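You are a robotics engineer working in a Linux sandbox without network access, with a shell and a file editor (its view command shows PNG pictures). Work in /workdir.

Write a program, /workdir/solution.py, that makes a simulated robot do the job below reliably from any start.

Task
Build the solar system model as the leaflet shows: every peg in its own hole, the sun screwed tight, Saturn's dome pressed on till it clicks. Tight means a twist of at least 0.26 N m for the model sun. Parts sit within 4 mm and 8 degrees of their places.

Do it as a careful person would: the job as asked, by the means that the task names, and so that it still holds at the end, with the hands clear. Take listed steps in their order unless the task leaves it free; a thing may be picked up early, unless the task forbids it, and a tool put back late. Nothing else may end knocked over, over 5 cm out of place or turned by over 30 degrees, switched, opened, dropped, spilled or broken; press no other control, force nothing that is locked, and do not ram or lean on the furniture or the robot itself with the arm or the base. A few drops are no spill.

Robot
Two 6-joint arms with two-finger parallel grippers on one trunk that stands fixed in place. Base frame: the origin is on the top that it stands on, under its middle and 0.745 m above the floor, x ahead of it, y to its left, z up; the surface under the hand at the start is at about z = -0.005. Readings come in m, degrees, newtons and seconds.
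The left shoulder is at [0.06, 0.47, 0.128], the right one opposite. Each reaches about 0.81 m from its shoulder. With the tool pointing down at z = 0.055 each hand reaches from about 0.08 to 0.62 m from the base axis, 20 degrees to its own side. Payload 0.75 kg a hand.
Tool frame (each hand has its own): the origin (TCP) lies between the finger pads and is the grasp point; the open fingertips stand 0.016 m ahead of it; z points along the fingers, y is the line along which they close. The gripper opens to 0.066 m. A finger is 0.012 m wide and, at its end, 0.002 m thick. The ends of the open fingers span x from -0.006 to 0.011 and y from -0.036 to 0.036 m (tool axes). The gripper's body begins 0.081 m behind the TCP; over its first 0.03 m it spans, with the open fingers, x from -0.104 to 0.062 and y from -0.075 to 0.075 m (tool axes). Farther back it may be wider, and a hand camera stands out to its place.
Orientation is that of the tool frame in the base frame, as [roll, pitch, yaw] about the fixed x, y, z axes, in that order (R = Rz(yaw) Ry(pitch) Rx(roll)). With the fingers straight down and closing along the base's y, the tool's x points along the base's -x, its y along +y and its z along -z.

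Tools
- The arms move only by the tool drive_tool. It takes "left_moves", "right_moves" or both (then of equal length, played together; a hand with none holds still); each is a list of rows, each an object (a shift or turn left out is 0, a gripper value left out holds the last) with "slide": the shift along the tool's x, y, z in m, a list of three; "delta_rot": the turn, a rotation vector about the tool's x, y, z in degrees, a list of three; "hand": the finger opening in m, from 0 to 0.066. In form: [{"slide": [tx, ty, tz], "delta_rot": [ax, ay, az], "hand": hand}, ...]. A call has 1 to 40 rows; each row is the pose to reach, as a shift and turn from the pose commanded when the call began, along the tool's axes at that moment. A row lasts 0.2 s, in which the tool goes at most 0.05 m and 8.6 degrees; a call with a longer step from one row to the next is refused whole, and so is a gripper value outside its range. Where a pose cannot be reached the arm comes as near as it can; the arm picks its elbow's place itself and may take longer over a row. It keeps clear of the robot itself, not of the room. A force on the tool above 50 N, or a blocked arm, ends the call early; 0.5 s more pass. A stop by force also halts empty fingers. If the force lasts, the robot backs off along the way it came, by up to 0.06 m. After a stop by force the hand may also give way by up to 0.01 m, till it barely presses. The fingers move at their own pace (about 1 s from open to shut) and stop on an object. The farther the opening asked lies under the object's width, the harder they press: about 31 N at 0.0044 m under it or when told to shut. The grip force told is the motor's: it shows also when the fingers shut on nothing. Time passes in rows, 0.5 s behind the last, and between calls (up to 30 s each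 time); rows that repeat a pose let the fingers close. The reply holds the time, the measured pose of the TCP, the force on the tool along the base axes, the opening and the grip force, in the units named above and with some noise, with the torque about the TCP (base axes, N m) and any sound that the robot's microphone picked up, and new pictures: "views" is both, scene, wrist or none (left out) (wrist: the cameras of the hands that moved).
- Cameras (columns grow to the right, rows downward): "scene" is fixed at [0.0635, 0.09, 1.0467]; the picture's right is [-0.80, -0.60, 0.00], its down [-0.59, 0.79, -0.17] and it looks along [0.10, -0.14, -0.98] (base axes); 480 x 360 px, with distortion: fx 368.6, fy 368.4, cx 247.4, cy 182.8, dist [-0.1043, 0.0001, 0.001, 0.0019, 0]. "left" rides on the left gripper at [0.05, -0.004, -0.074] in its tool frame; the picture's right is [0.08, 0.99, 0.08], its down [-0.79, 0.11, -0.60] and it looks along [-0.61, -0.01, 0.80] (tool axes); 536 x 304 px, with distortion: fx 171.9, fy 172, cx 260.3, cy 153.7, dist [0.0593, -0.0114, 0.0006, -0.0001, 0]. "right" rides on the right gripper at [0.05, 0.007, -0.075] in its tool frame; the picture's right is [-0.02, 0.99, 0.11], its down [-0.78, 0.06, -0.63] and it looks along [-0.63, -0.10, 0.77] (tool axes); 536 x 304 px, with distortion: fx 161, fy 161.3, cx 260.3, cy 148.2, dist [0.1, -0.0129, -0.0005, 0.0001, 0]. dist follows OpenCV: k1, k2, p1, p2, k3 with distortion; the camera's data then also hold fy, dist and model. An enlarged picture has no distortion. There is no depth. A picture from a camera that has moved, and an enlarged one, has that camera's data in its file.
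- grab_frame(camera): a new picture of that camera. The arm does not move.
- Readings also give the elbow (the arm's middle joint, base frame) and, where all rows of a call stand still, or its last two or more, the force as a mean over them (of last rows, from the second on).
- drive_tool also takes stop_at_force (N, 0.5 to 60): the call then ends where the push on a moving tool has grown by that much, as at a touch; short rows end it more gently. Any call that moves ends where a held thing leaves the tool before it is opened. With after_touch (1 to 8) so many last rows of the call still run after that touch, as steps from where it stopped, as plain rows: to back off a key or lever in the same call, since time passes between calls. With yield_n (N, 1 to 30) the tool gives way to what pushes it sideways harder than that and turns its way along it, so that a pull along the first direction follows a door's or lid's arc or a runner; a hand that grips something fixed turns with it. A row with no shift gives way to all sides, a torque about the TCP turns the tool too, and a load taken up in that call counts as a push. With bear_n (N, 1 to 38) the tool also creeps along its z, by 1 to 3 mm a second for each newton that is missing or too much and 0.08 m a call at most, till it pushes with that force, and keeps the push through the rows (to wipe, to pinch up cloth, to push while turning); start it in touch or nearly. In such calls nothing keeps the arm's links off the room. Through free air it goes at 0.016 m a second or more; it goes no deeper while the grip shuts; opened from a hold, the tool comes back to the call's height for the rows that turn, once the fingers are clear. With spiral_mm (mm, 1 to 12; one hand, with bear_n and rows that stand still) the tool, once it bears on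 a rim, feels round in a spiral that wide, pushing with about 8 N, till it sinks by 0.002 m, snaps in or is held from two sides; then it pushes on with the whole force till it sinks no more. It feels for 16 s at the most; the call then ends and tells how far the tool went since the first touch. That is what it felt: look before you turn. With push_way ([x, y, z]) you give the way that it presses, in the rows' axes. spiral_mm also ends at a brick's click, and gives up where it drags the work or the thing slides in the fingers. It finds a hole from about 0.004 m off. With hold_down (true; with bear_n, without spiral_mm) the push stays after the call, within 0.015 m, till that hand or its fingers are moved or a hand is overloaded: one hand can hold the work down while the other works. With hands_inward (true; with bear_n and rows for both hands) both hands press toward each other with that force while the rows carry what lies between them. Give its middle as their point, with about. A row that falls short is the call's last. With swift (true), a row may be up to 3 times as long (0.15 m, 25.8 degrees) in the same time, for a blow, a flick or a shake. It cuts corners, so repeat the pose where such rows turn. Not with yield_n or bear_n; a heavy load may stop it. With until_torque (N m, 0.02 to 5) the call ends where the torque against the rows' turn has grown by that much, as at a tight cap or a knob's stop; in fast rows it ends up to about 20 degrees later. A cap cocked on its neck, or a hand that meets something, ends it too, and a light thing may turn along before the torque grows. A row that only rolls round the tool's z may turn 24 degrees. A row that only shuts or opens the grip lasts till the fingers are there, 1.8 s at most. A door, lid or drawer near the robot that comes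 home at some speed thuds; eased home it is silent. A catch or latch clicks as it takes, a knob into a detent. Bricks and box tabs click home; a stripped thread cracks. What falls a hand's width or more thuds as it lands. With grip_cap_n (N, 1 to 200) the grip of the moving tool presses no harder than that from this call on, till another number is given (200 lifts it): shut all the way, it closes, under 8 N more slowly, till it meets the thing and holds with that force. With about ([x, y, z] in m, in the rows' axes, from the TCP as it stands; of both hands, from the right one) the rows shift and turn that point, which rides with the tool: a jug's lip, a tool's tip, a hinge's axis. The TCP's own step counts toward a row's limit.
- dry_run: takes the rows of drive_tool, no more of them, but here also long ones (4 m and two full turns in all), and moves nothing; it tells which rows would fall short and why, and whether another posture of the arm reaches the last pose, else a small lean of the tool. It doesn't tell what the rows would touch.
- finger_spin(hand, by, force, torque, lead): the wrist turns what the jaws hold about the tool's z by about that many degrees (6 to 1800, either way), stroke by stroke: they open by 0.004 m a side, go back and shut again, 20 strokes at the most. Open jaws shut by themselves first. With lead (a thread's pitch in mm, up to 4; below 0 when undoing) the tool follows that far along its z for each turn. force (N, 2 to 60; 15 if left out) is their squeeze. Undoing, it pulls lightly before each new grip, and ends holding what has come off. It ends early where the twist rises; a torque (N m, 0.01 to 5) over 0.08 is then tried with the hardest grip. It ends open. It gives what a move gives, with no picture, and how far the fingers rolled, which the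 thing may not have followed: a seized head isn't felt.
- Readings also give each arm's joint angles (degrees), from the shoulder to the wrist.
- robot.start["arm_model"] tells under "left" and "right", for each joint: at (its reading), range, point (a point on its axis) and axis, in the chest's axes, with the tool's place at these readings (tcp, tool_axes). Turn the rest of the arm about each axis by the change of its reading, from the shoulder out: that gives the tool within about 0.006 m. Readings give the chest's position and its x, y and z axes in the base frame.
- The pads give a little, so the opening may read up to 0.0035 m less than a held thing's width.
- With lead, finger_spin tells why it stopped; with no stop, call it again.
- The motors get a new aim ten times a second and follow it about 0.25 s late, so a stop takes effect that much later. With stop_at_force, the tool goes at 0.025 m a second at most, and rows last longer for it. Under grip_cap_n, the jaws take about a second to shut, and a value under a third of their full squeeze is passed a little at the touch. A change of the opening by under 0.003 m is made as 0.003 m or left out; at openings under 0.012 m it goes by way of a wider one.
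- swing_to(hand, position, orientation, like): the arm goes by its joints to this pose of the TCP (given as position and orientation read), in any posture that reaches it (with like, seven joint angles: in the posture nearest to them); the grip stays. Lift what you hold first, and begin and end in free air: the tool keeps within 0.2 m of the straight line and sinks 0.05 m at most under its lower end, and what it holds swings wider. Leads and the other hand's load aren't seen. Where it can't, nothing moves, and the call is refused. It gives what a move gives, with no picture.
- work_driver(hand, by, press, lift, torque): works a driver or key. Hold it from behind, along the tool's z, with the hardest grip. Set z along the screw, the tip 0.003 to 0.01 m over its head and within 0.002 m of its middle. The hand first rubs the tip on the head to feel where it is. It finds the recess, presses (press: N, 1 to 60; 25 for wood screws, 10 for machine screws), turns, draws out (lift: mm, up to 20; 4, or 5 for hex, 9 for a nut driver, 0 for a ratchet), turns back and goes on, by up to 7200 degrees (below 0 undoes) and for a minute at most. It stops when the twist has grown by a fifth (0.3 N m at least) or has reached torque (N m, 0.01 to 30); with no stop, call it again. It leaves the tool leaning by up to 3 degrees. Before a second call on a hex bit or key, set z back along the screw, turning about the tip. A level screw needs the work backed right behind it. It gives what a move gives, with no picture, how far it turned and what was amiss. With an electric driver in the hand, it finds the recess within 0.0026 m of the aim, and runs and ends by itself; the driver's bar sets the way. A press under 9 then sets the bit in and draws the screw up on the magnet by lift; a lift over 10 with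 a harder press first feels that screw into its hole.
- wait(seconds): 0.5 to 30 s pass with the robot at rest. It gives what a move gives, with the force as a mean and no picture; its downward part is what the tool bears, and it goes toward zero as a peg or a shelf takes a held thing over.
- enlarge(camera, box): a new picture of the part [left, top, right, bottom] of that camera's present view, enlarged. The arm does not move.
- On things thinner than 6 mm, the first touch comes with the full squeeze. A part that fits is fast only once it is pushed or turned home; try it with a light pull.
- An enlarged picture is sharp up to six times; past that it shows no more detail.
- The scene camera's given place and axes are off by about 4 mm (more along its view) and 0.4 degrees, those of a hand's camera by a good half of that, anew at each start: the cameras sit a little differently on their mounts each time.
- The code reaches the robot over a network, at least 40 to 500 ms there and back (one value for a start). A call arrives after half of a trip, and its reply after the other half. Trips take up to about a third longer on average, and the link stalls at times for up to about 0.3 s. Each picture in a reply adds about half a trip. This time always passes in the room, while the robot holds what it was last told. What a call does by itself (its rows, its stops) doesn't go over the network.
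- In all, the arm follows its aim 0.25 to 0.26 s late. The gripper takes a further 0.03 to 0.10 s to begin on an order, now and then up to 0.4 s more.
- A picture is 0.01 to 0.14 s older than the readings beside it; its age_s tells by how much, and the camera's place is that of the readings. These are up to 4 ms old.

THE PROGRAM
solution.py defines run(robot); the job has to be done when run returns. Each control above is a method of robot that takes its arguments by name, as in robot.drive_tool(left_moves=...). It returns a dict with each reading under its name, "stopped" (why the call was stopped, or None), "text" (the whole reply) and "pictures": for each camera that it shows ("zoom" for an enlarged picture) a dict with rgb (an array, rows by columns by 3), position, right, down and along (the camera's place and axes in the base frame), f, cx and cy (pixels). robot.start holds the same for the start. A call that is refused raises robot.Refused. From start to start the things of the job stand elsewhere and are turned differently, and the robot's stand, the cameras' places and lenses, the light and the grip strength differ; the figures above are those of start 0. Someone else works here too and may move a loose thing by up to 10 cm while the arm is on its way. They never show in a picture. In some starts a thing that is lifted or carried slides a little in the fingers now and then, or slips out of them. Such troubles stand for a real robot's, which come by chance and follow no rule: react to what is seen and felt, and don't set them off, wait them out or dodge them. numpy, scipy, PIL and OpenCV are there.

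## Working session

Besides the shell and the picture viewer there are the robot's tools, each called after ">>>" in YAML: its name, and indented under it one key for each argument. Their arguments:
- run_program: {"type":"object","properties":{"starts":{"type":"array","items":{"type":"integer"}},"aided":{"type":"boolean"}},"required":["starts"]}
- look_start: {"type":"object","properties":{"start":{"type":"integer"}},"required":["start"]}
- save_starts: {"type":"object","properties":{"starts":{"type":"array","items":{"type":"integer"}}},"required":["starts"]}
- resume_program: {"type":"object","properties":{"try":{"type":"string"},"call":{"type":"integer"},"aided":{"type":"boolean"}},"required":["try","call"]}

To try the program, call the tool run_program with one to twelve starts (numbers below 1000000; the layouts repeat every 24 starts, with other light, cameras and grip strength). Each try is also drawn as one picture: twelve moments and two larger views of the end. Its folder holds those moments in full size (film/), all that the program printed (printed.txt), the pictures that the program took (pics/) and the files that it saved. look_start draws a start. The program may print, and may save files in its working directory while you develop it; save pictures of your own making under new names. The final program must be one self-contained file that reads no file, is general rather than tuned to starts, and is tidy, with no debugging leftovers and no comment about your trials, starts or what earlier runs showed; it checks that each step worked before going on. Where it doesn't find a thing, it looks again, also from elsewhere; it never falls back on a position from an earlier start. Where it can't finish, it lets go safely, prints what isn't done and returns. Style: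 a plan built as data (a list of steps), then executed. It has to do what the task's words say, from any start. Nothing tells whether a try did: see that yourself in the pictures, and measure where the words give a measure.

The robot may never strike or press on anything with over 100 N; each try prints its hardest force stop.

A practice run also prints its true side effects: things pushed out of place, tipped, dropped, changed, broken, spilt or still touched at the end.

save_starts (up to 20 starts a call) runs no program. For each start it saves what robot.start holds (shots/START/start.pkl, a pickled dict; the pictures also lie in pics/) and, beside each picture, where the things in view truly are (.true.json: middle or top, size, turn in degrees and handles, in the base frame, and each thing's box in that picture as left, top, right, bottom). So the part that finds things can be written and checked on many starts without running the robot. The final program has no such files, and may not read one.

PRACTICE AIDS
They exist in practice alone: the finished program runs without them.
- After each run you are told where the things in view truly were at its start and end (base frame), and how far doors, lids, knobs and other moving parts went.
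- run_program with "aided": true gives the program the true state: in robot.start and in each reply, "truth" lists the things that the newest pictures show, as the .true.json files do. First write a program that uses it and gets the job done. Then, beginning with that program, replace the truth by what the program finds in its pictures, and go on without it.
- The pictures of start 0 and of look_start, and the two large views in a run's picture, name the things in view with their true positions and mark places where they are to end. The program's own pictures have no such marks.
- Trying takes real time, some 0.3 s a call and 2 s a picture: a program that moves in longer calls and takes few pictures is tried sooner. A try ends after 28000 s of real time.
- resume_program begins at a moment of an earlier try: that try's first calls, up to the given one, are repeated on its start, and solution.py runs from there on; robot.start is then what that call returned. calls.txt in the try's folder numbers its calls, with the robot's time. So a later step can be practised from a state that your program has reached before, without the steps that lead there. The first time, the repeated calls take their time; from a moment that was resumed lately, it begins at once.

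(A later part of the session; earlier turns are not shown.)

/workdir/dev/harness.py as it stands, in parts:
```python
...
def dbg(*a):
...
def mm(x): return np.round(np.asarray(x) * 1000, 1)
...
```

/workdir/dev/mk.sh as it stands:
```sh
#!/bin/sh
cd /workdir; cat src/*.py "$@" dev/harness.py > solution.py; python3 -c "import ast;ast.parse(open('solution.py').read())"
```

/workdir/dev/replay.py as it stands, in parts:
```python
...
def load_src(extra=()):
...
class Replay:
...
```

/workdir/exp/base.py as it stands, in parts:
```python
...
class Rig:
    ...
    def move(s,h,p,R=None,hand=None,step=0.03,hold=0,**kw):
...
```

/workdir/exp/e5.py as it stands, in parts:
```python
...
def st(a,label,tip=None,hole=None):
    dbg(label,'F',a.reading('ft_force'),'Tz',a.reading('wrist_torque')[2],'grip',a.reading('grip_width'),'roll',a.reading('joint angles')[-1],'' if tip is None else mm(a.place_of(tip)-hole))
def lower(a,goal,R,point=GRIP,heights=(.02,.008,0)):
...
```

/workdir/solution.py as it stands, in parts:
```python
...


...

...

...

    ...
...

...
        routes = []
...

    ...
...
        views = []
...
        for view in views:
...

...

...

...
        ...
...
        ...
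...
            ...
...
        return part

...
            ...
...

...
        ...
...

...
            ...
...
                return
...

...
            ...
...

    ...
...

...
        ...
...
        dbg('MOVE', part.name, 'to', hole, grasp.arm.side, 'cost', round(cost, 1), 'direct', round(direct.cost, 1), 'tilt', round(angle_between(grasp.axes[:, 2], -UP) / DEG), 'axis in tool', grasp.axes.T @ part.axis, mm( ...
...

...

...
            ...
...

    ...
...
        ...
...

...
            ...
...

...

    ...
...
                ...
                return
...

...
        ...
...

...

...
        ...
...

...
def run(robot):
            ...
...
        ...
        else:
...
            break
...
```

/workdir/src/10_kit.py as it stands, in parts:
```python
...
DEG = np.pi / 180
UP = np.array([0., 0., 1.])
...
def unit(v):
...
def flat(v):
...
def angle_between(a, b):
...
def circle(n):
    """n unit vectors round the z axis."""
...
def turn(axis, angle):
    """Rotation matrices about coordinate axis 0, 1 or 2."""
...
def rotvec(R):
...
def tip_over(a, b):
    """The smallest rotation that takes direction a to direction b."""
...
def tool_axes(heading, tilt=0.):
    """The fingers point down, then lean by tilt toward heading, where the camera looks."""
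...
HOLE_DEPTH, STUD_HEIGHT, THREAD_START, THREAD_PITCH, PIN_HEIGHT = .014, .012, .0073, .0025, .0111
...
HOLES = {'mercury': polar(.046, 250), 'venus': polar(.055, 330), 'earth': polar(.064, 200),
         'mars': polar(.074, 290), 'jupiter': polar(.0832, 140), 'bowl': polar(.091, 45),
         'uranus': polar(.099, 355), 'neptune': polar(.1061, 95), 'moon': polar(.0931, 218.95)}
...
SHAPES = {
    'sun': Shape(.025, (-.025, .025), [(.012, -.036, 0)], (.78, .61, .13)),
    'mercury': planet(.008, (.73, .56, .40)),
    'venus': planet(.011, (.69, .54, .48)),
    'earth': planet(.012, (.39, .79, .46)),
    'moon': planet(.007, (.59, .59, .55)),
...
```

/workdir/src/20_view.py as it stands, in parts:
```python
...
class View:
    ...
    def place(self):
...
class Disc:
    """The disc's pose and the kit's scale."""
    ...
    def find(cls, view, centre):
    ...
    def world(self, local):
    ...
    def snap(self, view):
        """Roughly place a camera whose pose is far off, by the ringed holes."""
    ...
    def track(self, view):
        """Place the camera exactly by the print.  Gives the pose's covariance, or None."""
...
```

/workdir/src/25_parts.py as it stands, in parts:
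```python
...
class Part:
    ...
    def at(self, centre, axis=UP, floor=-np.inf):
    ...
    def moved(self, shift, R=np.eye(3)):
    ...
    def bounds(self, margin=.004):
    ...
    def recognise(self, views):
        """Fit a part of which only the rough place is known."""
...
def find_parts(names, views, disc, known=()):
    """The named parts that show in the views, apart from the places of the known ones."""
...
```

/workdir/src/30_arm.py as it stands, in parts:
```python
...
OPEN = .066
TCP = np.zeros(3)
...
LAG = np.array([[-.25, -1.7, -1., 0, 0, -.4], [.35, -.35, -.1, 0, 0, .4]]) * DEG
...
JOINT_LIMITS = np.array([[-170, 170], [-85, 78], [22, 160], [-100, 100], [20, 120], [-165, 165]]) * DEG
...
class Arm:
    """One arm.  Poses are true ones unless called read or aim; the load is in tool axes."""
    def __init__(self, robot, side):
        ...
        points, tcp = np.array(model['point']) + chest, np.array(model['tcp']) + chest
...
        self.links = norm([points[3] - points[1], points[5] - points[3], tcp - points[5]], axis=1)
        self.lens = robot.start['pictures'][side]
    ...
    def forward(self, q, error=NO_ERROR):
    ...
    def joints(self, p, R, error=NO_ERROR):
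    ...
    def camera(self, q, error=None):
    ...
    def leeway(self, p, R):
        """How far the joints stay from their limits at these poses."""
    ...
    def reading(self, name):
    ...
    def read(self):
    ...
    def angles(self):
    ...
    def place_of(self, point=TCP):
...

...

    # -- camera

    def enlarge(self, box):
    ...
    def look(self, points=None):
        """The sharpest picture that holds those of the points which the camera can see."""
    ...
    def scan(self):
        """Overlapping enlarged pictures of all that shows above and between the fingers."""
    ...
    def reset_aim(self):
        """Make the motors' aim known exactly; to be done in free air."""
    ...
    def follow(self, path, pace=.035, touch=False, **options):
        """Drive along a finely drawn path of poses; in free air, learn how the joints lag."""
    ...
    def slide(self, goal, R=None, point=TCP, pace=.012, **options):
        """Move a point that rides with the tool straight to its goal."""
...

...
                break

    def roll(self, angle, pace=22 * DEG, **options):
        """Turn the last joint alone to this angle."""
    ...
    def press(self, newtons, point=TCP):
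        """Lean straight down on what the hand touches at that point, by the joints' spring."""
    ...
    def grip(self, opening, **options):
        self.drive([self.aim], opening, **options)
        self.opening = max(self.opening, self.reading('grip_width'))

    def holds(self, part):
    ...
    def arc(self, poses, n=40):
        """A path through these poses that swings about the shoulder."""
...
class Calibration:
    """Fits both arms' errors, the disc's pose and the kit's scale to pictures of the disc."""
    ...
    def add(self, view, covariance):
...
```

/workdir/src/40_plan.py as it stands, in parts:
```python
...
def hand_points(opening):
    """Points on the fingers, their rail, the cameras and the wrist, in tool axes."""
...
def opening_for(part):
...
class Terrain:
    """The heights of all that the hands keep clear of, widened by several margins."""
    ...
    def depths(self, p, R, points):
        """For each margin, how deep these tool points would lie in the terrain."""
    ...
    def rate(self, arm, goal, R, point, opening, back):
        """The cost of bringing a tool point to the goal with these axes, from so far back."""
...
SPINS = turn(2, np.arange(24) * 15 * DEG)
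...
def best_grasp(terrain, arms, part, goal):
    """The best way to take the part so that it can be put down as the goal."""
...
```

```bash
cd /workdir && python3 - <<'E'
p='src/30_arm.py'; s=open(p).read()
s=s.replace('''    def roll(self, angle''','''    def settle(self, goal, R, point, tolerance=.001):
        """Slide there, and again until the point is within the tolerance."""
        for _ in range(5):
            self.slide(goal, R, point, pace=.008)
            dbg('    settle', mm(self.place_of(point) - goal), ((self.lag - LAG) / DEG).round(2).ravel())
            if norm((self.place_of(point) - goal) * [1, 1, .6]) < tolerance:
                break

    def roll(self, angle''')
s=s.replace('''        self.shoulder = points[1]
''','''        self.shoulder, self.sign = points[1], np.sign(points[1, 1])
''')
s=s.replace('''    # -- camera
''','''    def held(self):
        return self.load.moved(*self.pose())

    # -- camera
''')
open(p,'w').write(s)
E
cat > src/50_job.py <<'E'


# ------------------------------------------------------------------ the job

# Poses of the left hand (the right one mirrors them): x, y, z, heading and tilt in degrees.
REST = (.28, .45, .22, 0, 0)
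SURVEY = [(.29, .05, .20, -20, 0), (.19, .02, .15, 10, 20), (.21, .05, .18, -160, 5),
          (.14, .20, .18, -70, 15), (.12, .30, .20, 10, 0), (.24, .42, .20, -120, 0),
          (.27, .42, .19, 0, 5), (.42, .42, .19, -70, 0), (.33, .24, .18, 0, 10),
          (.37, .20, .17, -110, 15)]
CARRIER = {'ring': 'bowl', 'dome': 'ring'}
TIGHT = .47  # N m as read: the 0.26 asked for, the wrist's friction and a reserve


class Trouble(Exception):
    """Something did not work out; the step may be tried again."""


class Builder:
    """Knows where things are, and has a method for each kind of step in PLAN."""

    def __init__(self, robot):
        self.arms = [Arm(robot, side) for side in ('left', 'right')]
        self.arm = self.disc = self.board = self.calibration = None
        self.parts, self.fitted = {}, []

    # -- getting about

    def terrain(self, without=None):
        return Terrain(self.board, self.disc, [p for p in self.parts.values() if p.name != without])

    def swing(self, arm, x, y, z, heading, tilt):
        goal = np.array([x, arm.sign * y, z]), tool_axes(arm.sign * heading * DEG, tilt * DEG)
        arm.follow(arm.arc([arm.pose(), goal]))

    def use(self, arm):
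        """Make room for this arm (or for none) by sending the one at work to its rest."""
        if self.arm not in (None, arm):
            self.travel(np.multiply(REST[:3], [1, self.arm.sign, 1]), tool_axes(0.))
        self.arm = arm

    def travel(self, p, R, opening=None):
        """Rise, cross as low as is safe, and come down to the pose."""
        arm = self.arm
        terrain, (p0, R0) = self.terrain(), arm.pose()
        points = np.r_[hand_points(arm.opening), arm.load.bounds() if arm.load else [TCP]]
        routes = []
        for bend in (0, -.04, .04, -.08, .08):
            path, axes = arm.arc([(p0, R0), (p, R)])
            bow = np.sin(np.linspace(0, np.pi, len(path)))[:, None]
            path += bend * bow * unit(flat(path - arm.shoulder))
            level = (path[:, 2] + terrain.depths(path, axes, points)[-1]).max() + .018
            path[:, 2] = np.linspace(max(level, p0[2]), max(level, p[2]), len(path))
            routes.append((level + abs(bend) / 2 - 2 * min(0, arm.leeway(path, axes).min()), path, axes))
        cost, path, axes = min(routes, key=lambda route: route[0])
        dbg('  travel', mm(p), 'level', mm(path[[0, -1], 2]), 'cost', round(cost, 3), 'leeway', round(arm.leeway(path, axes).min() / DEG))
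        if cost > .6:
            raise Trouble('there is no free way for the hand')
        stopped = path[0, 2] > p0[2] + .003 and arm.slide(path[0], pace=.025)
        arm.reset_aim()
        stopped = stopped or arm.follow((path, axes), opening=opening)
        if stopped or path[-1, 2] > p[2] + .003 and arm.slide(p, R, pace=.02):
            raise Trouble('the arm was stopped on its way')

    # -- looking

    def calibrate(self, arm):
        if self.disc is None:
            ahead = np.array([.31, 0, .02])
            self.disc = Disc.find(arm.look(ahead + circle(8) * [.15, .24, 0]), ahead)
            if self.disc is None:
                return
            self.calibration = Calibration(self.arms, self.disc)
        view = arm.look(self.disc.world(.115 * circle(12)))
        covariance = self.disc.track(view) if self.disc.snap(view) else None
        if covariance is None and len(self.calibration.sights[arm]) > 2:
            view.place()
            covariance = self.disc.track(view)
        if covariance is not None:
            self.calibration.add(view, covariance)

    def survey(self):
        """Take pictures all over the table and find the parts; the first time, calibrate too."""
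        self.use(None)
        views = []
        for arm in self.arms:
            self.swing(arm, *REST)
            arm.reset_aim()
        for arm in self.arms:
            arm.grip(OPEN)
            for pose in SURVEY:
                self.swing(arm, *pose)
                views += arm.scan()
                if self.board is None:
                    self.calibrate(arm)
            self.swing(arm, *REST)
        if self.disc is None or min(map(len, self.calibration.sights.values())) < 4:
            self.disc = None
            raise Trouble('the orbit disc was not seen well enough')
        self.board = self.board or Disc(self.disc.origin, self.disc.yaw, self.disc.scale)
        dbg('disc', self.disc.origin, self.disc.yaw / DEG, self.disc.scale, [len(s) for s in self.calibration.sights.values()])
        for view in views:
            view.place()
        self.note_parts(views)

    def note_parts(self, views):
        loose = [name for name in SHAPES if name not in self.fitted]
        found = find_parts(loose, views, self.disc, [self.parts[name] for name in self.fitted])
        dbg('found', *[f'{n}{mm(p.centre).round().astype(int).tolist()} t{p.tilt / DEG:.0f} m{p.match:.2f}' for n, p in found.items()])
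        self.parts.update(found)

    def go_round(self, centre, distance):
        """Take the camera to several sides of a place, pausing at each."""
        terrain, point = self.terrain(), distance * UP
        axes = (SPINS[:, None] @ tool_axes(0., np.arange(0, 41, 10) * DEG)).reshape(4, -1, 3, 3)[:, :15]
        costs = {arm: terrain.rate(arm, centre, axes, point, OPEN, 0) for arm in self.arms}
        self.use(min(self.arms, key=lambda arm: np.minimum(costs[arm].min(1), 8).sum()))
        sides = [R[cost.argmin()] for R, cost in zip(axes, costs[self.arm]) if cost.min() < 8]
        for R in sorted(sides, key=lambda R: self.arm.joints(centre - R @ point, R)[5]):
            self.travel(centre - R @ point, R, OPEN)
            yield self.arm

    def locate(self, name):
        """The part's pose; a lost one is sought near its last place, then everywhere."""
        if name in self.parts and self.parts[name].match == 0:
            last = self.parts.pop(name).centre
            last = flat(last) + self.disc.origin * UP
            self.note_parts([view for arm in self.go_round(last, .12) for view in arm.scan()])
        if name not in self.parts:
            self.survey()
        if name not in self.parts:
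            raise Trouble(f'the {name} is nowhere to be seen')
        part = self.parts[name]
        if part.tilt > 10 * DEG or part.match < .6:
            ball = part.centre + (max(part.length, part.radius) + .006) * np.r_[np.eye(3), -np.eye(3), circle(8)]
            views = [arm.look(ball) for arm in self.go_round(part.centre, .06 + part.radius)]
            part = self.parts[name] = part.recognise(views)
            dbg('inspected', name, mm(part.centre), part.axis, round(part.tilt / DEG), round(part.match, 2), len(views))
            if part.match < .4:
                self.lose(part, 'did not show from nearby')
        return part

    def lose(self, part, how):
        self.parts[part.name] = part.at(part.centre, part.axis)
        if part.name in self.fitted:
            self.fitted.remove(part.name)
        raise Trouble(f'the {part.name} {how}')

    def see(self, part, slack=.03):
        """A fresh fit of the part, from where the hand is."""
        view = self.arm.look(part.bounds(.008))
        seen = part.at(part.centre, part.axis, part.floor).fit([view], (.004, .002, .001, .0007), slack=slack)
        dbg('  see', part.name, mm(seen.centre - part.centre), 'foot', mm(seen.foot - part.foot), 'tilt', round(seen.tilt / DEG, 1), 'match', round(seen.match, 2))
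        if seen.match < .4:
            self.lose(part, 'is not where it was')
        self.parts[part.name] = seen
        return seen

    def see_disc(self, near):
        """Place the disc anew, most exactly near that point, and with it all that it carries."""
        view = self.arm.look(self.disc.world(.115 * circle(12)))
        if self.disc.track(view) is None:
            view = self.arm.look()
            if not self.disc.snap(view) or self.disc.track(view) is None:
                dbg('  NO TRACK')
                return
        C, M = self.arm.camera(view.joints)
        D = M @ view.M.T
        R = turn(2, rotvec(D)[2])
        shift = C + D @ (near - view.C) - R @ near
        dbg('  disc', mm(shift + R @ near - near), (rotvec(D) / DEG).round(2))
        self.disc = Disc(shift + R @ self.disc.origin, self.disc.yaw + rotvec(D)[2], self.disc.scale)
        for name in self.fitted:
            self.parts[name] = self.parts[name].moved(shift, R)

    def see_load(self):
        """Measure how the part sits in the fingers."""
        arm = self.arm
        part, (p, R) = arm.held(), arm.pose()
        if not arm.holds(part):
            arm.load = None
            self.lose(part, 'slipped out of the fingers')
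        view = arm.look(part.bounds(.008))
        seen = part.at(part.centre, part.axis).fit([view], (.004, .002, .001, .0007), slack=.03)
        dbg('  load', mm(R.T @ (seen.centre - p)), 'moved', mm(R.T @ (seen.centre - part.centre)), 'foot', mm(R.T @ (seen.foot - part.foot)), 'match', round(seen.match, 2), arm.reading('grip_width'))
        if seen.match > .35:
            arm.load = seen.moved(-R.T @ p, R.T)

    # -- handling

    def seat(self, part, hole):
        """The part as it is let go at that place, and how far it has sunk in or on by then."""
        axis, scale = UP, self.disc.scale
        if hole in HOLES:
            foot, sunk = self.disc.world(HOLES[hole] - HOLE_DEPTH * UP), scale * HOLE_DEPTH
        elif hole in CARRIER:
            carrier = self.parts[CARRIER[hole]]
            half = carrier.top if hole == 'dome' else 0
            axis = carrier.axis
            foot, sunk = carrier.centre + half * axis, scale * PIN_HEIGHT - 2 * half
        else:
            foot, sunk = self.disc.world(THREAD_START * UP), scale * (STUD_HEIGHT - THREAD_START)
        return part.at(foot + part.length * axis, axis, self.disc.origin[2] + .001), sunk

    def choose_move(self, part):
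        """A grasp and a hole: the part's own, or a spare one where the grasp has to be changed."""
        terrain, goal = self.terrain(part.name), self.seat(part, part.name)[0]
        direct = best_grasp(terrain, self.arms, part, goal)
        moves = [(direct.cost, direct, part.name)]
        if direct.cost > 7 and part.name in HOLES:
            for hole in [h for h in HOLES if h not in self.fitted + [part.name]]:
                stop = self.seat(part, hole)[0]
                first = best_grasp(terrain, self.arms, part, stop)
                moves.append((first.cost + best_grasp(terrain, self.arms, stop, goal).cost + 2, first, hole))
        cost, grasp, hole = min(moves, key=lambda move: move[0])
        dbg('MOVE', part.name, 'to', hole, grasp.arm.side, 'cost', round(cost, 1), 'direct', round(direct.cost, 1), 'tilt', round(angle_between(grasp.axes[:, 2], -UP) / DEG), 'axis in tool', grasp.axes.T @ part.axis, mm(grasp.point))
        if cost > 40:
            raise Trouble(f'the hands cannot get at the {part.name}')
        return grasp, hole

    def reach_for(self, part, R, point):
        """Bring the open fingers round the part, looking at it on the way."""
        self.travel(part.centre - R @ (point + (part.radius + .02) * UP), R, opening_for(part))
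        part = self.see(part)
        self.arm.slide(part.centre, R, point + .012 * UP, pace=.008)
        self.arm.slide(part.centre, R, point + .004 * UP, pace=.008)
        self.arm.settle(part.centre, R, point)
        return part

    def pick(self, part, grasp):
        arm = grasp.arm
        self.use(arm)
        part = self.reach_for(part, grasp.axes, grasp.point)
        p, R = arm.pose()
        arm.grip(0)
        dbg('  shut', arm.reading('grip_width'), round(2 * part.radius, 4), arm.reading('ft_force'))
        if not arm.holds(part):
            self.let_go(part)
            self.lose(part, 'was missed by the fingers')
        arm.load = self.parts.pop(part.name).moved(-R.T @ p, R.T)
        arm.slide(p + .03 * UP, R, touch=True)
        self.see_load()

    def let_go(self, part):
        arm = self.arm
        arm.grip(opening_for(part))
        arm.load = None
        p, R = arm.pose()
        arm.slide(p - (part.radius + .02) * R[:, 2], R, pace=.008, touch=True)

    def carry(self, goal, height):
        """Bring the load over its goal, turned as suits the arm best.  Gives the tool's axes."""
        arm, load = self.arm, self.arm.load
        R = tip_over(UP, goal.axis) @ SPINS @ tip_over(tool_axes(0.) @ load.axis, UP) @ tool_axes(0.)
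        cost = self.terrain().rate(arm, goal.centre + .003 * UP, R, load.centre, opening_for(load), load.radius + .02)
        dbg('  carry cost', round(cost.min(), 1))
        if cost.min() > 60:
            raise Trouble(f'the {load.name} sits badly in the fingers')
        R = R[cost.argmin()]
        self.travel(goal.foot + height * UP - R @ load.foot, R)
        return R

    def insert(self, hole):
        """Set the load into its hole or onto its pin, and let go of it there."""
        arm = self.arm
        goal, sunk = self.seat(arm.load, hole)
        R = self.carry(goal, sunk + .025)
        for attempt in range(6):
            if hole in CARRIER:
                arm.slide(goal.foot + (sunk + .04) * UP - .035 * unit(flat(R[:, 0])), R, arm.load.foot)
            self.see_disc(goal.foot)
            if hole in CARRIER:
                self.see(self.parts[CARRIER[hole]])
            self.see_load()
            goal, sunk = self.seat(arm.load, hole)
            R, tip = tip_over(R @ arm.load.axis, goal.axis) @ R, arm.load.foot
            mouth = goal.foot + sunk * goal.axis
            for height in (.02, .012, .007):
                arm.slide(mouth + height * UP, R, tip, pace=.008)
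                dbg('    down', mm(arm.place_of(tip) - mouth - height * UP))
            arm.settle(mouth + .003 * UP, R, tip, .0007)
            arm.slide(mouth - .005 * goal.axis, R, tip, pace=.003, touch=True)
            dbg('  in', mm(arm.place_of(tip) - mouth), arm.reading('ft_force'))
            if arm.place_of(tip)[2] > mouth[2] - .0025 and attempt >= 2:
                arm.drive([arm.aim] * 3, bear_n=5, spiral_mm=3, push_way=(R.T @ -UP).tolist())
                dbg('  spiral', mm(arm.place_of(tip) - mouth), arm.reading('ft_force'))
            if arm.place_of(tip)[2] < mouth[2] - .0025:
                arm.slide(goal.foot - .002 * UP, R, tip, pace=.004, touch=True)
                dbg('  home', mm(arm.place_of(tip) - goal.foot), arm.reading('ft_force'))
                if arm.place_of(tip)[2] > goal.foot[2] + .0015:
                    arm.press(6, tip)
                    dbg('  pressed', mm(arm.place_of(tip) - goal.foot), arm.reading('ft_force'))
                    arm.press(0, tip)
                if arm.place_of(tip)[2] < goal.foot[2] + .003:
                    self.let_go(goal)
                    return
            arm.slide(arm.place_of(tip) * [1, 1, 0] + (mouth[2] + .025) * UP, R, tip, touch=True)
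            arm.reset_aim()
        raise Trouble(f'the {goal.name} does not go into its place')

    def sits(self, part, hole):
        """Look whether the part sits at that place."""
        self.see_disc(self.seat(part, hole)[0].foot)
        goal = self.seat(part, hole)[0]
        seen = self.see(goal, slack=.06)
        return abs(seen.centre - goal.centre)[2] < .0022 and norm(seen.foot - goal.foot) < .0035 and seen.tilt < 7.5 * DEG

    # -- the steps

    def fit(self, name):
        """Put the part in its place."""
        for _ in range(3):
            part = self.locate(name)
            grasp, hole = self.choose_move(part)
            self.pick(part, grasp)
            self.insert(hole)
            if self.sits(part, hole) and hole == name:
                self.fitted.append(name)
                return
        raise Trouble(f'the {name} does not sit right')

    def screw(self, name):
        """Turn the sun down its thread in strokes, bearing on it so that the disc stays put."""
        self.use(min(self.arms, key=lambda arm: norm(arm.shoulder - self.disc.origin)))
        arm, sun, point = self.arm, self.parts[name], .005 * UP
        x, y, _ = sun.centre - arm.shoulder
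        R = tool_axes(np.arctan2(y, x)) @ turn(2, -155 * DEG)
        self.reach_for(sun, R, point)
        for _ in range(8):
            self.see_disc(self.disc.origin)
            sun = self.see(self.parts[name], slack=.001)
            to_go = (sun.foot - self.disc.origin)[2] / (self.disc.scale * THREAD_PITCH) * 2 * np.pi
            arm.settle(sun.centre, R, point)
            arm.grip(0)
            arm.press(9, point)
            dbg('stroke', mm(sun.foot - self.disc.origin), 'to go', round(to_go / DEG), arm.reading('ft_force'))
            free = min(arm.aim[5] + to_go - 80 * DEG, JOINT_LIMITS[5, 1])
            if free > arm.aim[5]:
                arm.roll(free, 14 * DEG, until_torque=.2)
                dbg('  rolled', round(arm.angles[5] / DEG), arm.reading('wrist_torque'), arm.reading('ft_force'))
            tight = arm.aim[5] < JOINT_LIMITS[5, 1] - 10 * DEG and self.tighten(point)
            arm.roll(arm.angles[5])
            arm.press(0, point)
            if tight:
                self.let_go(sun)
                self.see_disc(self.disc.origin)
                sun = self.see(self.parts[name], slack=.001)
                dbg('tight', mm(sun.foot - self.disc.origin))
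                return
            arm.grip(OPEN)
            arm.roll(arm.joints(sun.centre - R @ point, R, arm.error)[5])
        self.let_go(sun)
        raise Trouble('the sun does not get tight')

    def tighten(self, point):
        """Turn on in small steps.  Tells whether the twist was reached before the stroke's end."""
        arm, straining = self.arm, 0
        arm.press(11, point)
        while arm.aim[5] < JOINT_LIMITS[5, 1] and straining < 14:
            twist = arm.reading('wrist_torque')[2]
            dbg('    twist', round(arm.angles[5] / DEG, 1), twist, arm.reading('ft_force'))
            if twist >= TIGHT:
                return True
            if twist > .22:
                straining += 1
                arm.press(11 + straining / 2, point)
            arm.roll(arm.aim[5] + (1 if twist > .17 else 3) * DEG)
        return False

    def click(self, name):
        """Press on the dome with the shut fingertips until it is heard to snap home."""
        if 'snap' in self.arm.heard:
            return
        dome, tips = self.parts[name], np.array([.003, 0, .016])
        terrain, axes = self.terrain(name), (SPINS[:, None] @ tool_axes(0., [0, .2, .4])).reshape(-1, 3, 3)
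        costs = {arm: terrain.rate(arm, dome.centre + dome.top * UP, axes, tips, .03, .02) for arm in self.arms}
        self.use(min(self.arms, key=lambda arm: costs[arm].min()))
        arm, R = self.arm, axes[costs[self.arm].argmin()]
        self.travel(dome.centre + (dome.top + .025) * UP - R @ tips, R, .04)
        dome = self.see(dome)
        top = dome.centre + dome.top * UP
        arm.grip(0)
        arm.slide(top + .01 * UP, R, tips)
        arm.settle(top + .004 * UP, R, tips)
        arm.slide(top - .002 * UP, R, tips, pace=.003, touch=True)
        for newtons in range(6, 43, 4):
            arm.press(newtons, tips)
            dbg('  press', newtons, mm(arm.place_of(tips) - top), arm.reading('ft_force'), arm.heard)
            if 'snap' in arm.heard or norm(arm.place_of(tips) - top) > .009:
                break
        arm.press(0, tips)
        arm.slide(top + .03 * UP, R, tips, touch=True)
        arm.grip(OPEN)
        if 'snap' not in arm.heard:
            raise Trouble('the dome did not click')


PLAN = [('survey',), ('fit', 'sun'), ('screw', 'sun'),
        ('fit', 'venus'), ('fit', 'mercury'),
        ('fit', 'mars'), ('fit', 'moon'), ('fit', 'earth'),
        ('fit', 'neptune'), ('fit', 'uranus'), ('fit', 'jupiter'),
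        ('fit', 'bowl'), ('fit', 'ring'), ('fit', 'dome'), ('click', 'dome')]


def run(robot):
    builder = Builder(robot)
    for index, (step, *arguments) in enumerate(PLAN):
        for _ in range(4):
            try:
                dbg('STEP', step, *arguments)
                getattr(builder, step)(*arguments)
                break
            except Trouble as trouble:
                print(f'{step}: {trouble}')
                dbg('TROUBLE', trouble)
                if builder.arm and builder.arm.load:
                    return
        else:
            print('Not done:', PLAN[index:])
            break
    builder.use(None)
E
sh dev/mk.sh && python3 - <<'E'
import sys; sys.path.insert(0,'/workdir/dev')
from replay import *
m=load_src(); r=Replay('/workdir/runs/009_start52'); b=m.Builder(r)
import cache
vs,disc,T=cache.load(m,52); b.disc=b.board=disc
class Fake:
    def __init__(s): pass
for a in b.arms:
    def drive(aims,opening=None,a=a,**k):
        q=aims[-1]; a.aim=q; p,R=a.forward(q-a.lag.mean(0)); a.reply=dict(a.reply); a.reply[a.side+'_position']=p; a.reply[a.side+'_orientation']=m.Rotation.from_matrix(R).as_euler('xyz',degrees=True)
    a.drive=drive; a.aim_known=True
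for a in b.go_round(np.array([.4,-.25,.03]),.085): print(a.side,a.angles/m.DEG)
b.use(None)
E
```

```text
  travel [ 400. -250.  115.] level [262.9 115. ] cost 0.057 leeway 18
right [  33.2052   23.8159   85.6778    0.       71.6312 -147.4948]
  travel [ 400. -250.  115.] level [108. 115.] cost 0.056 leeway 18
right [ 32.7102  22.7022  84.9353   0.      71.6312 -56.8348]
  travel [ 400. -250.  115.] level [119.6 115. ] cost 0.056 leeway 48
right [33.032  23.4261 85.418  -0.     71.6312 33.0742]
  travel [ 400. -250.  115.] level [112. 115.] cost 0.056 leeway 42
right [ 32.8229  22.9556  85.1043  -0.      71.6312 123.0151]
  travel [ 280. -450.  220.] level [126.2 220. ] cost 0.126 leeway 31
```

>>> run_program:
  starts: [52,59,57]

```text
start 52: the program ran to its end; ended at 469 s after 365 calls; force stops 0; side effects: none; picture: runs/017_start52/film.png
truly, at the start (base frame, m): model venus middle [0.343, 0.201, 0.031], turned -51.0 degrees; model earth middle [0.173, -0.219, 0.026], turned 177.0 degrees; model mars middle [0.296, 0.3, 0.024], turned -174.0 degrees; model jupiter middle [0.307, -0.209, 0.039], turned 28.0 degrees; saturn bowl middle [0.449, 0.154, 0.033], turned -48.0 degrees; model uranus middle [0.129, 0.024, 0.029], turned -75.0 degrees; model neptune middle [0.455, 0.224, 0.034], turned 54.0 degrees; model moon middle [0.203, 0.197, 0.028], turned 173.0 degrees; saturn ring middle [0.303, -0.303, 0.017], turned 73.0 degrees; model sun middle [0.372, -0.25, 0.033], turned 160.0 degrees; saturn dome middle [0.384, -0.306, 0.027], turned -92.0 degrees; orbit disc middle [0.316, -0.045, 0.019], turned -92.0 degrees; cream work board middle [0.316, -0.045, 0.01], turned -92.0 degrees; pink t-shirt middle [0.332, -0.521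, 0.03], its own corners (two of the hem, then the upper outer ends) [[0.334, -0.6, -0.001], [0.328, -0.527, -0.001], [0.432, -0.474, -0.001], [0.253, -0.573, -0.001]], the middle of its top edge [0.357, -0.438, 0.003], 20% lying open; solar system leaflet middle [0.586, -0.029, 0.131], turned -92.0 degrees
truly, at the end (base frame, m): model venus middle [0.343, 0.201, 0.031], turned -51.0 degrees; model earth middle [0.173, -0.219, 0.026], turned 177.0 degrees; model mars middle [0.296, 0.3, 0.024], turned -174.0 degrees; model jupiter middle [0.307, -0.209, 0.039], turned 28.0 degrees; saturn bowl middle [0.449, 0.154, 0.033], turned -48.0 degrees; model uranus middle [0.129, 0.024, 0.029], turned -75.0 degrees; model neptune middle [0.454, 0.224, 0.034], turned 54.0 degrees; model moon middle [0.203, 0.197, 0.028], turned 173.0 degrees; saturn ring middle [0.303, -0.303, 0.017], turned 73.0 degrees; model sun middle [0.315, -0.048, 0.052], turned 117.0 degrees; saturn dome middle [0.384, -0.306, 0.027], turned -92.0 degrees; pink t-shirt middle [0.332, -0.521, 0.03], its own corners (two of the hem, then the upper outer ends) [[0.334, -0.6, -0.001], [0.328, -0.527, -0.001], [0.432, -0.474, -0.001], [0.253, -0.573, -0.001]], the middle of its top edge [0.357, -0.438, 0.003], 20% lying open
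fit: the sun is not where it was
fit: the venus did not show from nearby
CRASH 76, in note_parts
    found = find_parts(loose, views, self.disc, [self.parts[name] for name in self.fitted])
  File "solution.py", line 563, in find_parts
    votes, found = EdgeVotes(views), []
                   ~~~~~~~~~^^^^^^^
  File "solution.py", line 538, in __init__
    rows = np.concatenate(rows).T.copy()
           ~~~~~~~~~~~~~~^^^^^^
ValueError: need at least one array to concatenate

start 59: the program ran to its end; ended at 1236 s after 1158 calls; force stops 0; side effects: none; picture: runs/017_start59/film.png
truly, at the start (base frame, m): model mercury middle [0.227, -0.198, 0.031], turned 63.0 degrees; model venus middle [0.346, 0.325, 0.033], turned -60.0 degrees; model earth middle [0.153, 0.023, 0.028], turned -14.0 degrees; model mars middle [0.45, 0.346, 0.026], turned -82.0 degrees; model jupiter middle [0.454, 0.219, 0.041], turned -141.0 degrees; saturn bowl middle [0.332, -0.179, 0.035], turned 57.0 degrees; model uranus middle [0.317, 0.203, 0.036], turned 170.0 degrees; model neptune middle [0.396, 0.311, 0.036], turned 64.0 degrees; model moon middle [0.153, -0.05, 0.024], turned -128.0 degrees; saturn ring middle [0.318, -0.238, 0.019], turned 88.0 degrees; model sun middle [0.403, -0.137, 0.035], turned -59.0 degrees; saturn dome middle [0.4, -0.242, 0.029], turned -93.0 degrees; orbit disc middle [0.337, 0.023, 0.021], turned -93.0 degrees; cream work board middle [0.337, 0.023, 0.012], turned -93.0 degrees; solar system leaflet middle [0.601, 0.009, 0.132], turned -93.0 degrees; pink t-shirt middle [0.342, -0.453, 0.031], its own corners (two of the hem, then the upper outer ends) [[0.343, -0.532, 0.001], [0.338, -0.459, 0.001], [0.443, -0.409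, 0.0], [0.263, -0.503, 0.0]], the middle of its top edge [0.369, -0.37, 0.004], 20% lying open
truly, at the end (base frame, m): model mercury middle [0.295, 0.044, 0.035], turned -66.0 degrees; model venus middle [0.306, -0.018, 0.038], turned 153.0 degrees; model earth middle [0.318, 0.086, 0.039], turned 18.0 degrees; model mars middle [0.267, 0.006, 0.037], turned 172.0 degrees; model jupiter middle [0.391, 0.085, 0.046], turned -146.0 degrees; saturn bowl middle [0.394, -0.04, 0.04], turned 10.0 degrees; model uranus middle [0.322, -0.068, 0.041], turned -126.0 degrees; model neptune middle [0.438, 0.029, 0.04], turned -42.0 degrees; model moon middle [0.284, 0.1, 0.035], turned -128.0 degrees; saturn ring middle [0.394, -0.04, 0.06], turned -162.0 degrees; model sun middle [0.336, 0.027, 0.054], turned 169.0 degrees; saturn dome middle [0.395, -0.039, 0.074], turned -146.0 degrees; pink t-shirt middle [0.342, -0.453, 0.031], its own corners (two of the hem, then the upper outer ends) [[0.343, -0.532, 0.001], [0.338, -0.459, 0.001], [0.443, -0.409, 0.0], [0.263, -0.503, 0.0]], the middle of its top edge [0.369, -0.37, 0.004], 20% lying open
screw: the sun is not where it was
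fit: the dome is not where it was
fit: the dome did not show from nearby
fit: the dome is nowhere to be seen
fit: the dome is nowhere to be seen
Not done: [('fit', 'dome'), ('click', 'dome')]

start 57: the program ran to its end; ended at 730 s after 573 calls; force stops 0; side effects: planets moon is still touched; picture: runs/017_start57/film.png
truly, at the start (base frame, m): model mercury middle [0.205, -0.249, 0.023], turned 103.0 degrees; model venus middle [0.286, 0.186, 0.025], turned -97.0 degrees; model earth middle [0.167, -0.284, 0.02], turned -55.0 degrees; model mars middle [0.388, 0.153, 0.024], turned 107.0 degrees; model jupiter middle [0.255, 0.124, 0.033], turned -126.0 degrees; saturn bowl middle [0.297, -0.187, 0.027], turned -66.0 degrees; model uranus middle [0.165, 0.117, 0.028], turned -112.0 degrees; model neptune middle [0.357, 0.178, 0.028], turned -113.0 degrees; model moon middle [0.155, 0.273, 0.002], turned -1.0 degrees; saturn ring middle [0.311, -0.284, 0.011], turned 77.0 degrees; model sun middle [0.433, -0.198, 0.018], turned 0.0 degrees; saturn dome middle [0.391, -0.276, 0.021], turned -85.0 degrees; orbit disc middle [0.291, -0.026, 0.013], turned -85.0 degrees; cream work board middle [0.291, -0.026, 0.005], turned -85.0 degrees; solar system leaflet middle [0.561, -0.018, 0.125], turned -82.0 degrees; pink t-shirt middle [0.366, -0.496, 0.024], its own corners (two of the hem, then the upper outer ends) [[0.378, -0.575, -0.006], [0.363, -0.504, -0.007], [0.459, -0.438, -0.007], [0.295, -0.558, -0.007]], the middle of its top edge [0.38, -0.411, -0.003], 20% lying open
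truly, at the end (base frame, m): model mercury middle [0.247, -0.018, 0.028], turned -74.0 degrees; model venus middle [0.268, -0.077, 0.03], turned 172.0 degrees; model earth middle [0.167, -0.284, 0.02], turned -55.0 degrees; model mars middle [0.226, -0.059, 0.029], turned 77.0 degrees; model jupiter middle [0.255, 0.124, 0.033], turned -126.0 degrees; saturn bowl middle [0.297, -0.187, 0.027], turned -66.0 degrees; model uranus middle [0.165, 0.116, 0.028], turned -112.0 degrees; model neptune middle [0.357, 0.177, 0.028], turned -113.0 degrees; model moon middle [0.225, 0.031, 0.056], turned 96.0 degrees; saturn ring middle [0.311, -0.284, 0.011], turned 77.0 degrees; model sun middle [0.29, -0.029, 0.046], turned -92.0 degrees; saturn dome middle [0.391, -0.277, 0.021], turned -85.0 degrees; orbit disc middle [0.29, -0.029, 0.013], turned -85.0 degrees; cream work board middle [0.291, -0.027, 0.005], turned -85.0 degrees; pink t-shirt middle [0.366, -0.496, 0.024], its own corners (two of the hem, then the upper outer ends) [[0.378, -0.575, -0.006], [0.363, -0.504, -0.007], [0.459, -0.438, -0.007], [0.295, -0.558, -0.007]], the middle of its top edge [0.38, -0.411, -0.003], 20% lying open; solar system leaflet middle [0.561, -0.018, 0.125], turned -82.0 degrees
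fit: the moon does not go into its place
```

```bash
cd /workdir; grep -v "settle\|down \|twist" runs/017_start52/dbg.txt | cut -c1-260 | head -90; grep twist runs/017_start52/dbg.txt | cut -d' ' -f9- | tail -22 | tr '\n' ';'
```

```text
[0 z0 0s w0] STEP survey
[189 z161 183s w158] disc [ 0.3134 -0.0442  0.0225] -91.50125617221438 0.9566937060140436 [9, 10]
[189 z161 183s w186] found uranus[126, 24, 44] t0 m0.93 mercury[160, -286, 40] t0 m0.90 sun[371, -248, 38] t0 m0.88 neptune[451, 226, 50] t0 m0.85 moon[199, 197, 45] t0 m0.85 bowl[446, 155, 51] t0 m0.82 venus[340, 202, 48] t0 m0.81 earth[171, -219, 42] t0 m0.8
[189 z161 183s w186] STEP fit sun
[189 z161 183s w187] MOVE sun to sun right cost 0.6 direct 0.6 tilt 8 axis in tool [-0.1392 -0.     -0.9903] [2. 0. 4.]
[189 z161 183s w187]   travel [ 372.4 -252.8   85.3] level [222.  124.7] cost 0.125 leeway 30
[192 z162 219s w207]   see sun [-0.5  1.4 -1. ] foot [-0.5  1.4 -1. ] tilt 0.1 match 0.22
[192 z162 219s w207] TROUBLE the sun is not where it was
[192 z162 219s w207] STEP fit sun
[192 z162 219s w207]   travel [ 370.6 -248.5  142.5] level [ 85.9 142.5] cost 0.071 leeway 22
[200 z169 223s w213]   travel [ 370.6 -248.5  142.5] level [138.6 142.5] cost 0.088 leeway 22
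[208 z176 230s w220]   travel [ 370.6 -248.5  142.5] level [142.  142.5] cost 0.1 leeway 44
[216 z183 238s w227]   travel [ 370.6 -248.5  142.5] level [143.1 142.5] cost 0.097 leeway 38
[224 z190 246s w245] found ring[301, -303, 15] t0 m0.93 dome[383, -305, 20] t0 m0.92 earth[170, -219, 42] t1 m0.85 sun[406, -258, 36] t0 m0.81 mercury[160, -286, 40] t0 m0.79 jupiter[305, -208, 52] t1 m0.66 venus[586, -106, 2] t75 m0.55
[224 z190 246s w246] MOVE sun to sun right cost 0.6 direct 0.6 tilt 8 axis in tool [-0.1392  0.     -0.9903] [2. 0. 4.]
[224 z190 246s w246]   travel [ 405.3 -262.2   84.3] level [143.   96.8] cost 0.097 leeway 38
[227 z191 270s w260]   see sun [-0.5  0.3  0.7] foot [-0.5  0.3  0.7] tilt 0.0 match 0.79
[232 z191 279s w266]   shut 0.0449 0.0478 [-4.8, -1.6, 0.2]
[234 z192 281s w268]   load [ 2.8 -0.1  2.7] moved [ 0.3  0.4 -0.5] foot [ 0.3  0.4 -0.5] match 0.77 0.0449
[234 z192 281s w268]   carry cost 0.3
[234 z192 281s w269]   travel [314.6 -42.   96.5] level [93.3 96.5] cost 0.093 leeway 41
[237 z193 286s w274]   disc [-0.3 -0.1  0.1] [ 0.01 -0.06  0.07]
[238 z194 286s w275]   load [ 2.6 -0.1  2.6] moved [-0.2  0.  -0.1] foot [-0.2  0.  -0.1] match 0.75 0.0449
[247 z194 300s w291]   in [ 0.4 -0.2 -4. ] [-0.1, 0.1, 3.4]
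[248 z194 301s w293]   home [ 0.5 -0.2  0.4] [-1.9, -5.0, 4.1]
[251 z195 305s w296]   disc [ 0.2 -0.3 -0.2] [-0.11 -0.05 -0.19]
[252 z196 305s w297]   see sun [0.  0.2 0.3] foot [0.  0.2 0.3] tilt 0.0 match 0.82
[252 z196 305s w297] STEP screw sun
[252 z196 305s w297]   travel [313.4 -44.4 113.1] level [122.6 122.6] cost 0.123 leeway 11
[256 z197 315s w304]   see sun [ 0.3 -0.  -0.1] foot [ 0.3 -0.  -0.1] tilt 0.0 match 0.76
[264 z198 326s w312]   disc [ 0.3  0.  -0.2] [ 0.08 -0.12  0.03]
[265 z199 326s w312]   see sun [-0.2 -0.3  0.1] foot [-0.2 -0.3  0.1] tilt 0.0 match 0.76
[270 z199 335s w320] stroke [ 0.1 -0.2  7.3] to go 1096 [2.2, 3.2, 13.9]
[271 z199 340s w333]   rolled 164 [-0.02, 0.22, 0.08] [2.3, 4.6, 11.6]
[276 z200 348s w345]   disc [-0.1 -1.4 -0.1] [ 0.05 -0.09 -0.06]
[277 z201 348s w345]   see sun [-0.   0.1 -2.1] foot [-0.   0.1 -2.1] tilt 0.0 match 0.81
[284 z201 360s w357] stroke [ 0.  -0.1  5.2] to go 786 [-1.6, -1.1, 10.7]
[285 z201 366s w371]   rolled 164 [-0.04, 0.43, 0.1] [1.2, 2.9, 12.4]
[290 z202 373s w382]   disc [ 0.1 -1.3 -0. ] [ 0.07 -0.12 -0.17]
[291 z203 373s w383]   see sun [-0.  0. -2.] foot [-0.  0. -2.] tilt 0.0 match 0.76
[298 z203 385s w394] stroke [ 0.  -0.   3.2] to go 479 [-0.3, -2.5, 9.4]
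[299 z203 391s w408]   rolled 164 [-0.04, 0.23, 0.1] [2.8, 3.5, 12.1]
[304 z204 399s w417]   disc [-1.1 -0.3  0.2] [ 0.07 -0.1   0.05]
[305 z205 399s w418]   see sun [-0.1 -0.2 -2.2] foot [-0.1 -0.2 -2.2] tilt 0.0 match 0.76
[308 z205 405s w426] stroke [-0.1 -0.2  0.9] to go 141 [0.0, -1.6, 10.9]
[309 z205 407s w430]   rolled -94 [0.3, -0.18, 0.08] [-1.7, -2.2, 10.6]
[362 z206 462s w530]   disc [-0.3 -0.2  0.2] [-0.11 -0.05 -0.28]
[363 z207 462s w531]   see sun [ 0.2  0.3 -1. ] foot [ 0.2  0.3 -1. ] tilt 0.0 match 0.76
[363 z207 462s w531] tight [ 0.   0.1 -0. ]
[363 z207 462s w531] STEP fit venus
[363 z207 462s w531]   travel [ 280. -450.  220.] level [124.5 220. ] cost 0.124 leeway 30
[365 z207 469s w535] inspected venus [ 586.  -106.3    1.5] [0. 0. 1.] 0 0.0 0
[365 z207 469s w535] TROUBLE the venus did not show from nearby
[365 z207 469s w535] STEP fit venus
[365 z207 469s w535] Traceback (most recent call last):
  File "solution.py", line 1429, in run
    try: _main(REC)
         ~~~~~^^^^^
  File "solution.py", line 1379, in run
    getattr(builder, step)(*arguments)
    ~~~~~~~~~~~~~~~~~~~~~~^^^^^^^^^^^^
  File "solution.py", line 1281, in fit
    part = self.locate(name)
  File "solution.py", line 1096, in locate
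    self.note_parts([view for arm in self.go_round(last, .12) for view in arm.scan()])
    ~~~~~~~~~~~~~~~^^^^^^^^^^^^^^^^^^^^^^^^^^^^^^^^^^^^^^^^^^^^^^^^^^^^^^^^^^^^^^^^^^^
  File "solution.py", line 1076, in note_parts
    found = find_parts(loose, views, self.disc, [self.parts[name] for name in self.fitted])
  File "solution.py", line 563, in find_parts
    votes, found = EdgeVotes(views), []
                   ~~~~~~~~~^^^^^^^
  File "solution.py", line 538, in __init__
    rows = np.concatenate(rows).T.copy()
           ~~~~~~~~~~~~~~^^^^^^
ValueError: need at least one array to concatenate

[365 z207 469s w535] end
twist -42.9 0.08 [2.8, 3.0, 15.8];twist -39.9 0.08 [2.1, 4.3, 17.2];twist -37.0 0.12 [-0.9, -1.6, 14.5];twist -33.8 0.11 [-0.1, 1.1, 14.2];twist -31.2 0.18 [0.1, -0.4, 14.3];twist -30.3 0.18 [-1.2, -2.3, 12.4];twist -28.9 0.16 [-0.8, 0.1, 14.9];twist -26.0 0.2 [1.5, 1.9, 13.4];twist -25.1 0.18 [2.0, 3.1, 15.2];twist -24.2 0.19 [1.5, 2.4, 16.2];twist -23.2 0.17 [0.2, 1.4, 14.5];twist -20.1 0.23 [-0.4, -1.1, 13.7];twist -19.1 0.25 [0.9, -0.5, 15.1];twist -18.4 0.26 [2.3, 2.7, 14.6];twist -17.1 0.23 [-1.4, -3.3, 15.5];twist -16.1 0.24 [-1.2, -2.2, 16.4];twist -15.2 0.25 [1.8, 0.9, 17.3];twist -14.2 0.26 [-0.9, -2.9, 17.0];twist -13.1 0.22 [2.3, 3.0, 18.6];twist -12.2 0.25 [1.7, -0.2, 18.6];twist -11.1 0.37 [-1.0, -1.1, 16.7];twist -11.1 0.63 [0.4, -2.9, 16.5];
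```

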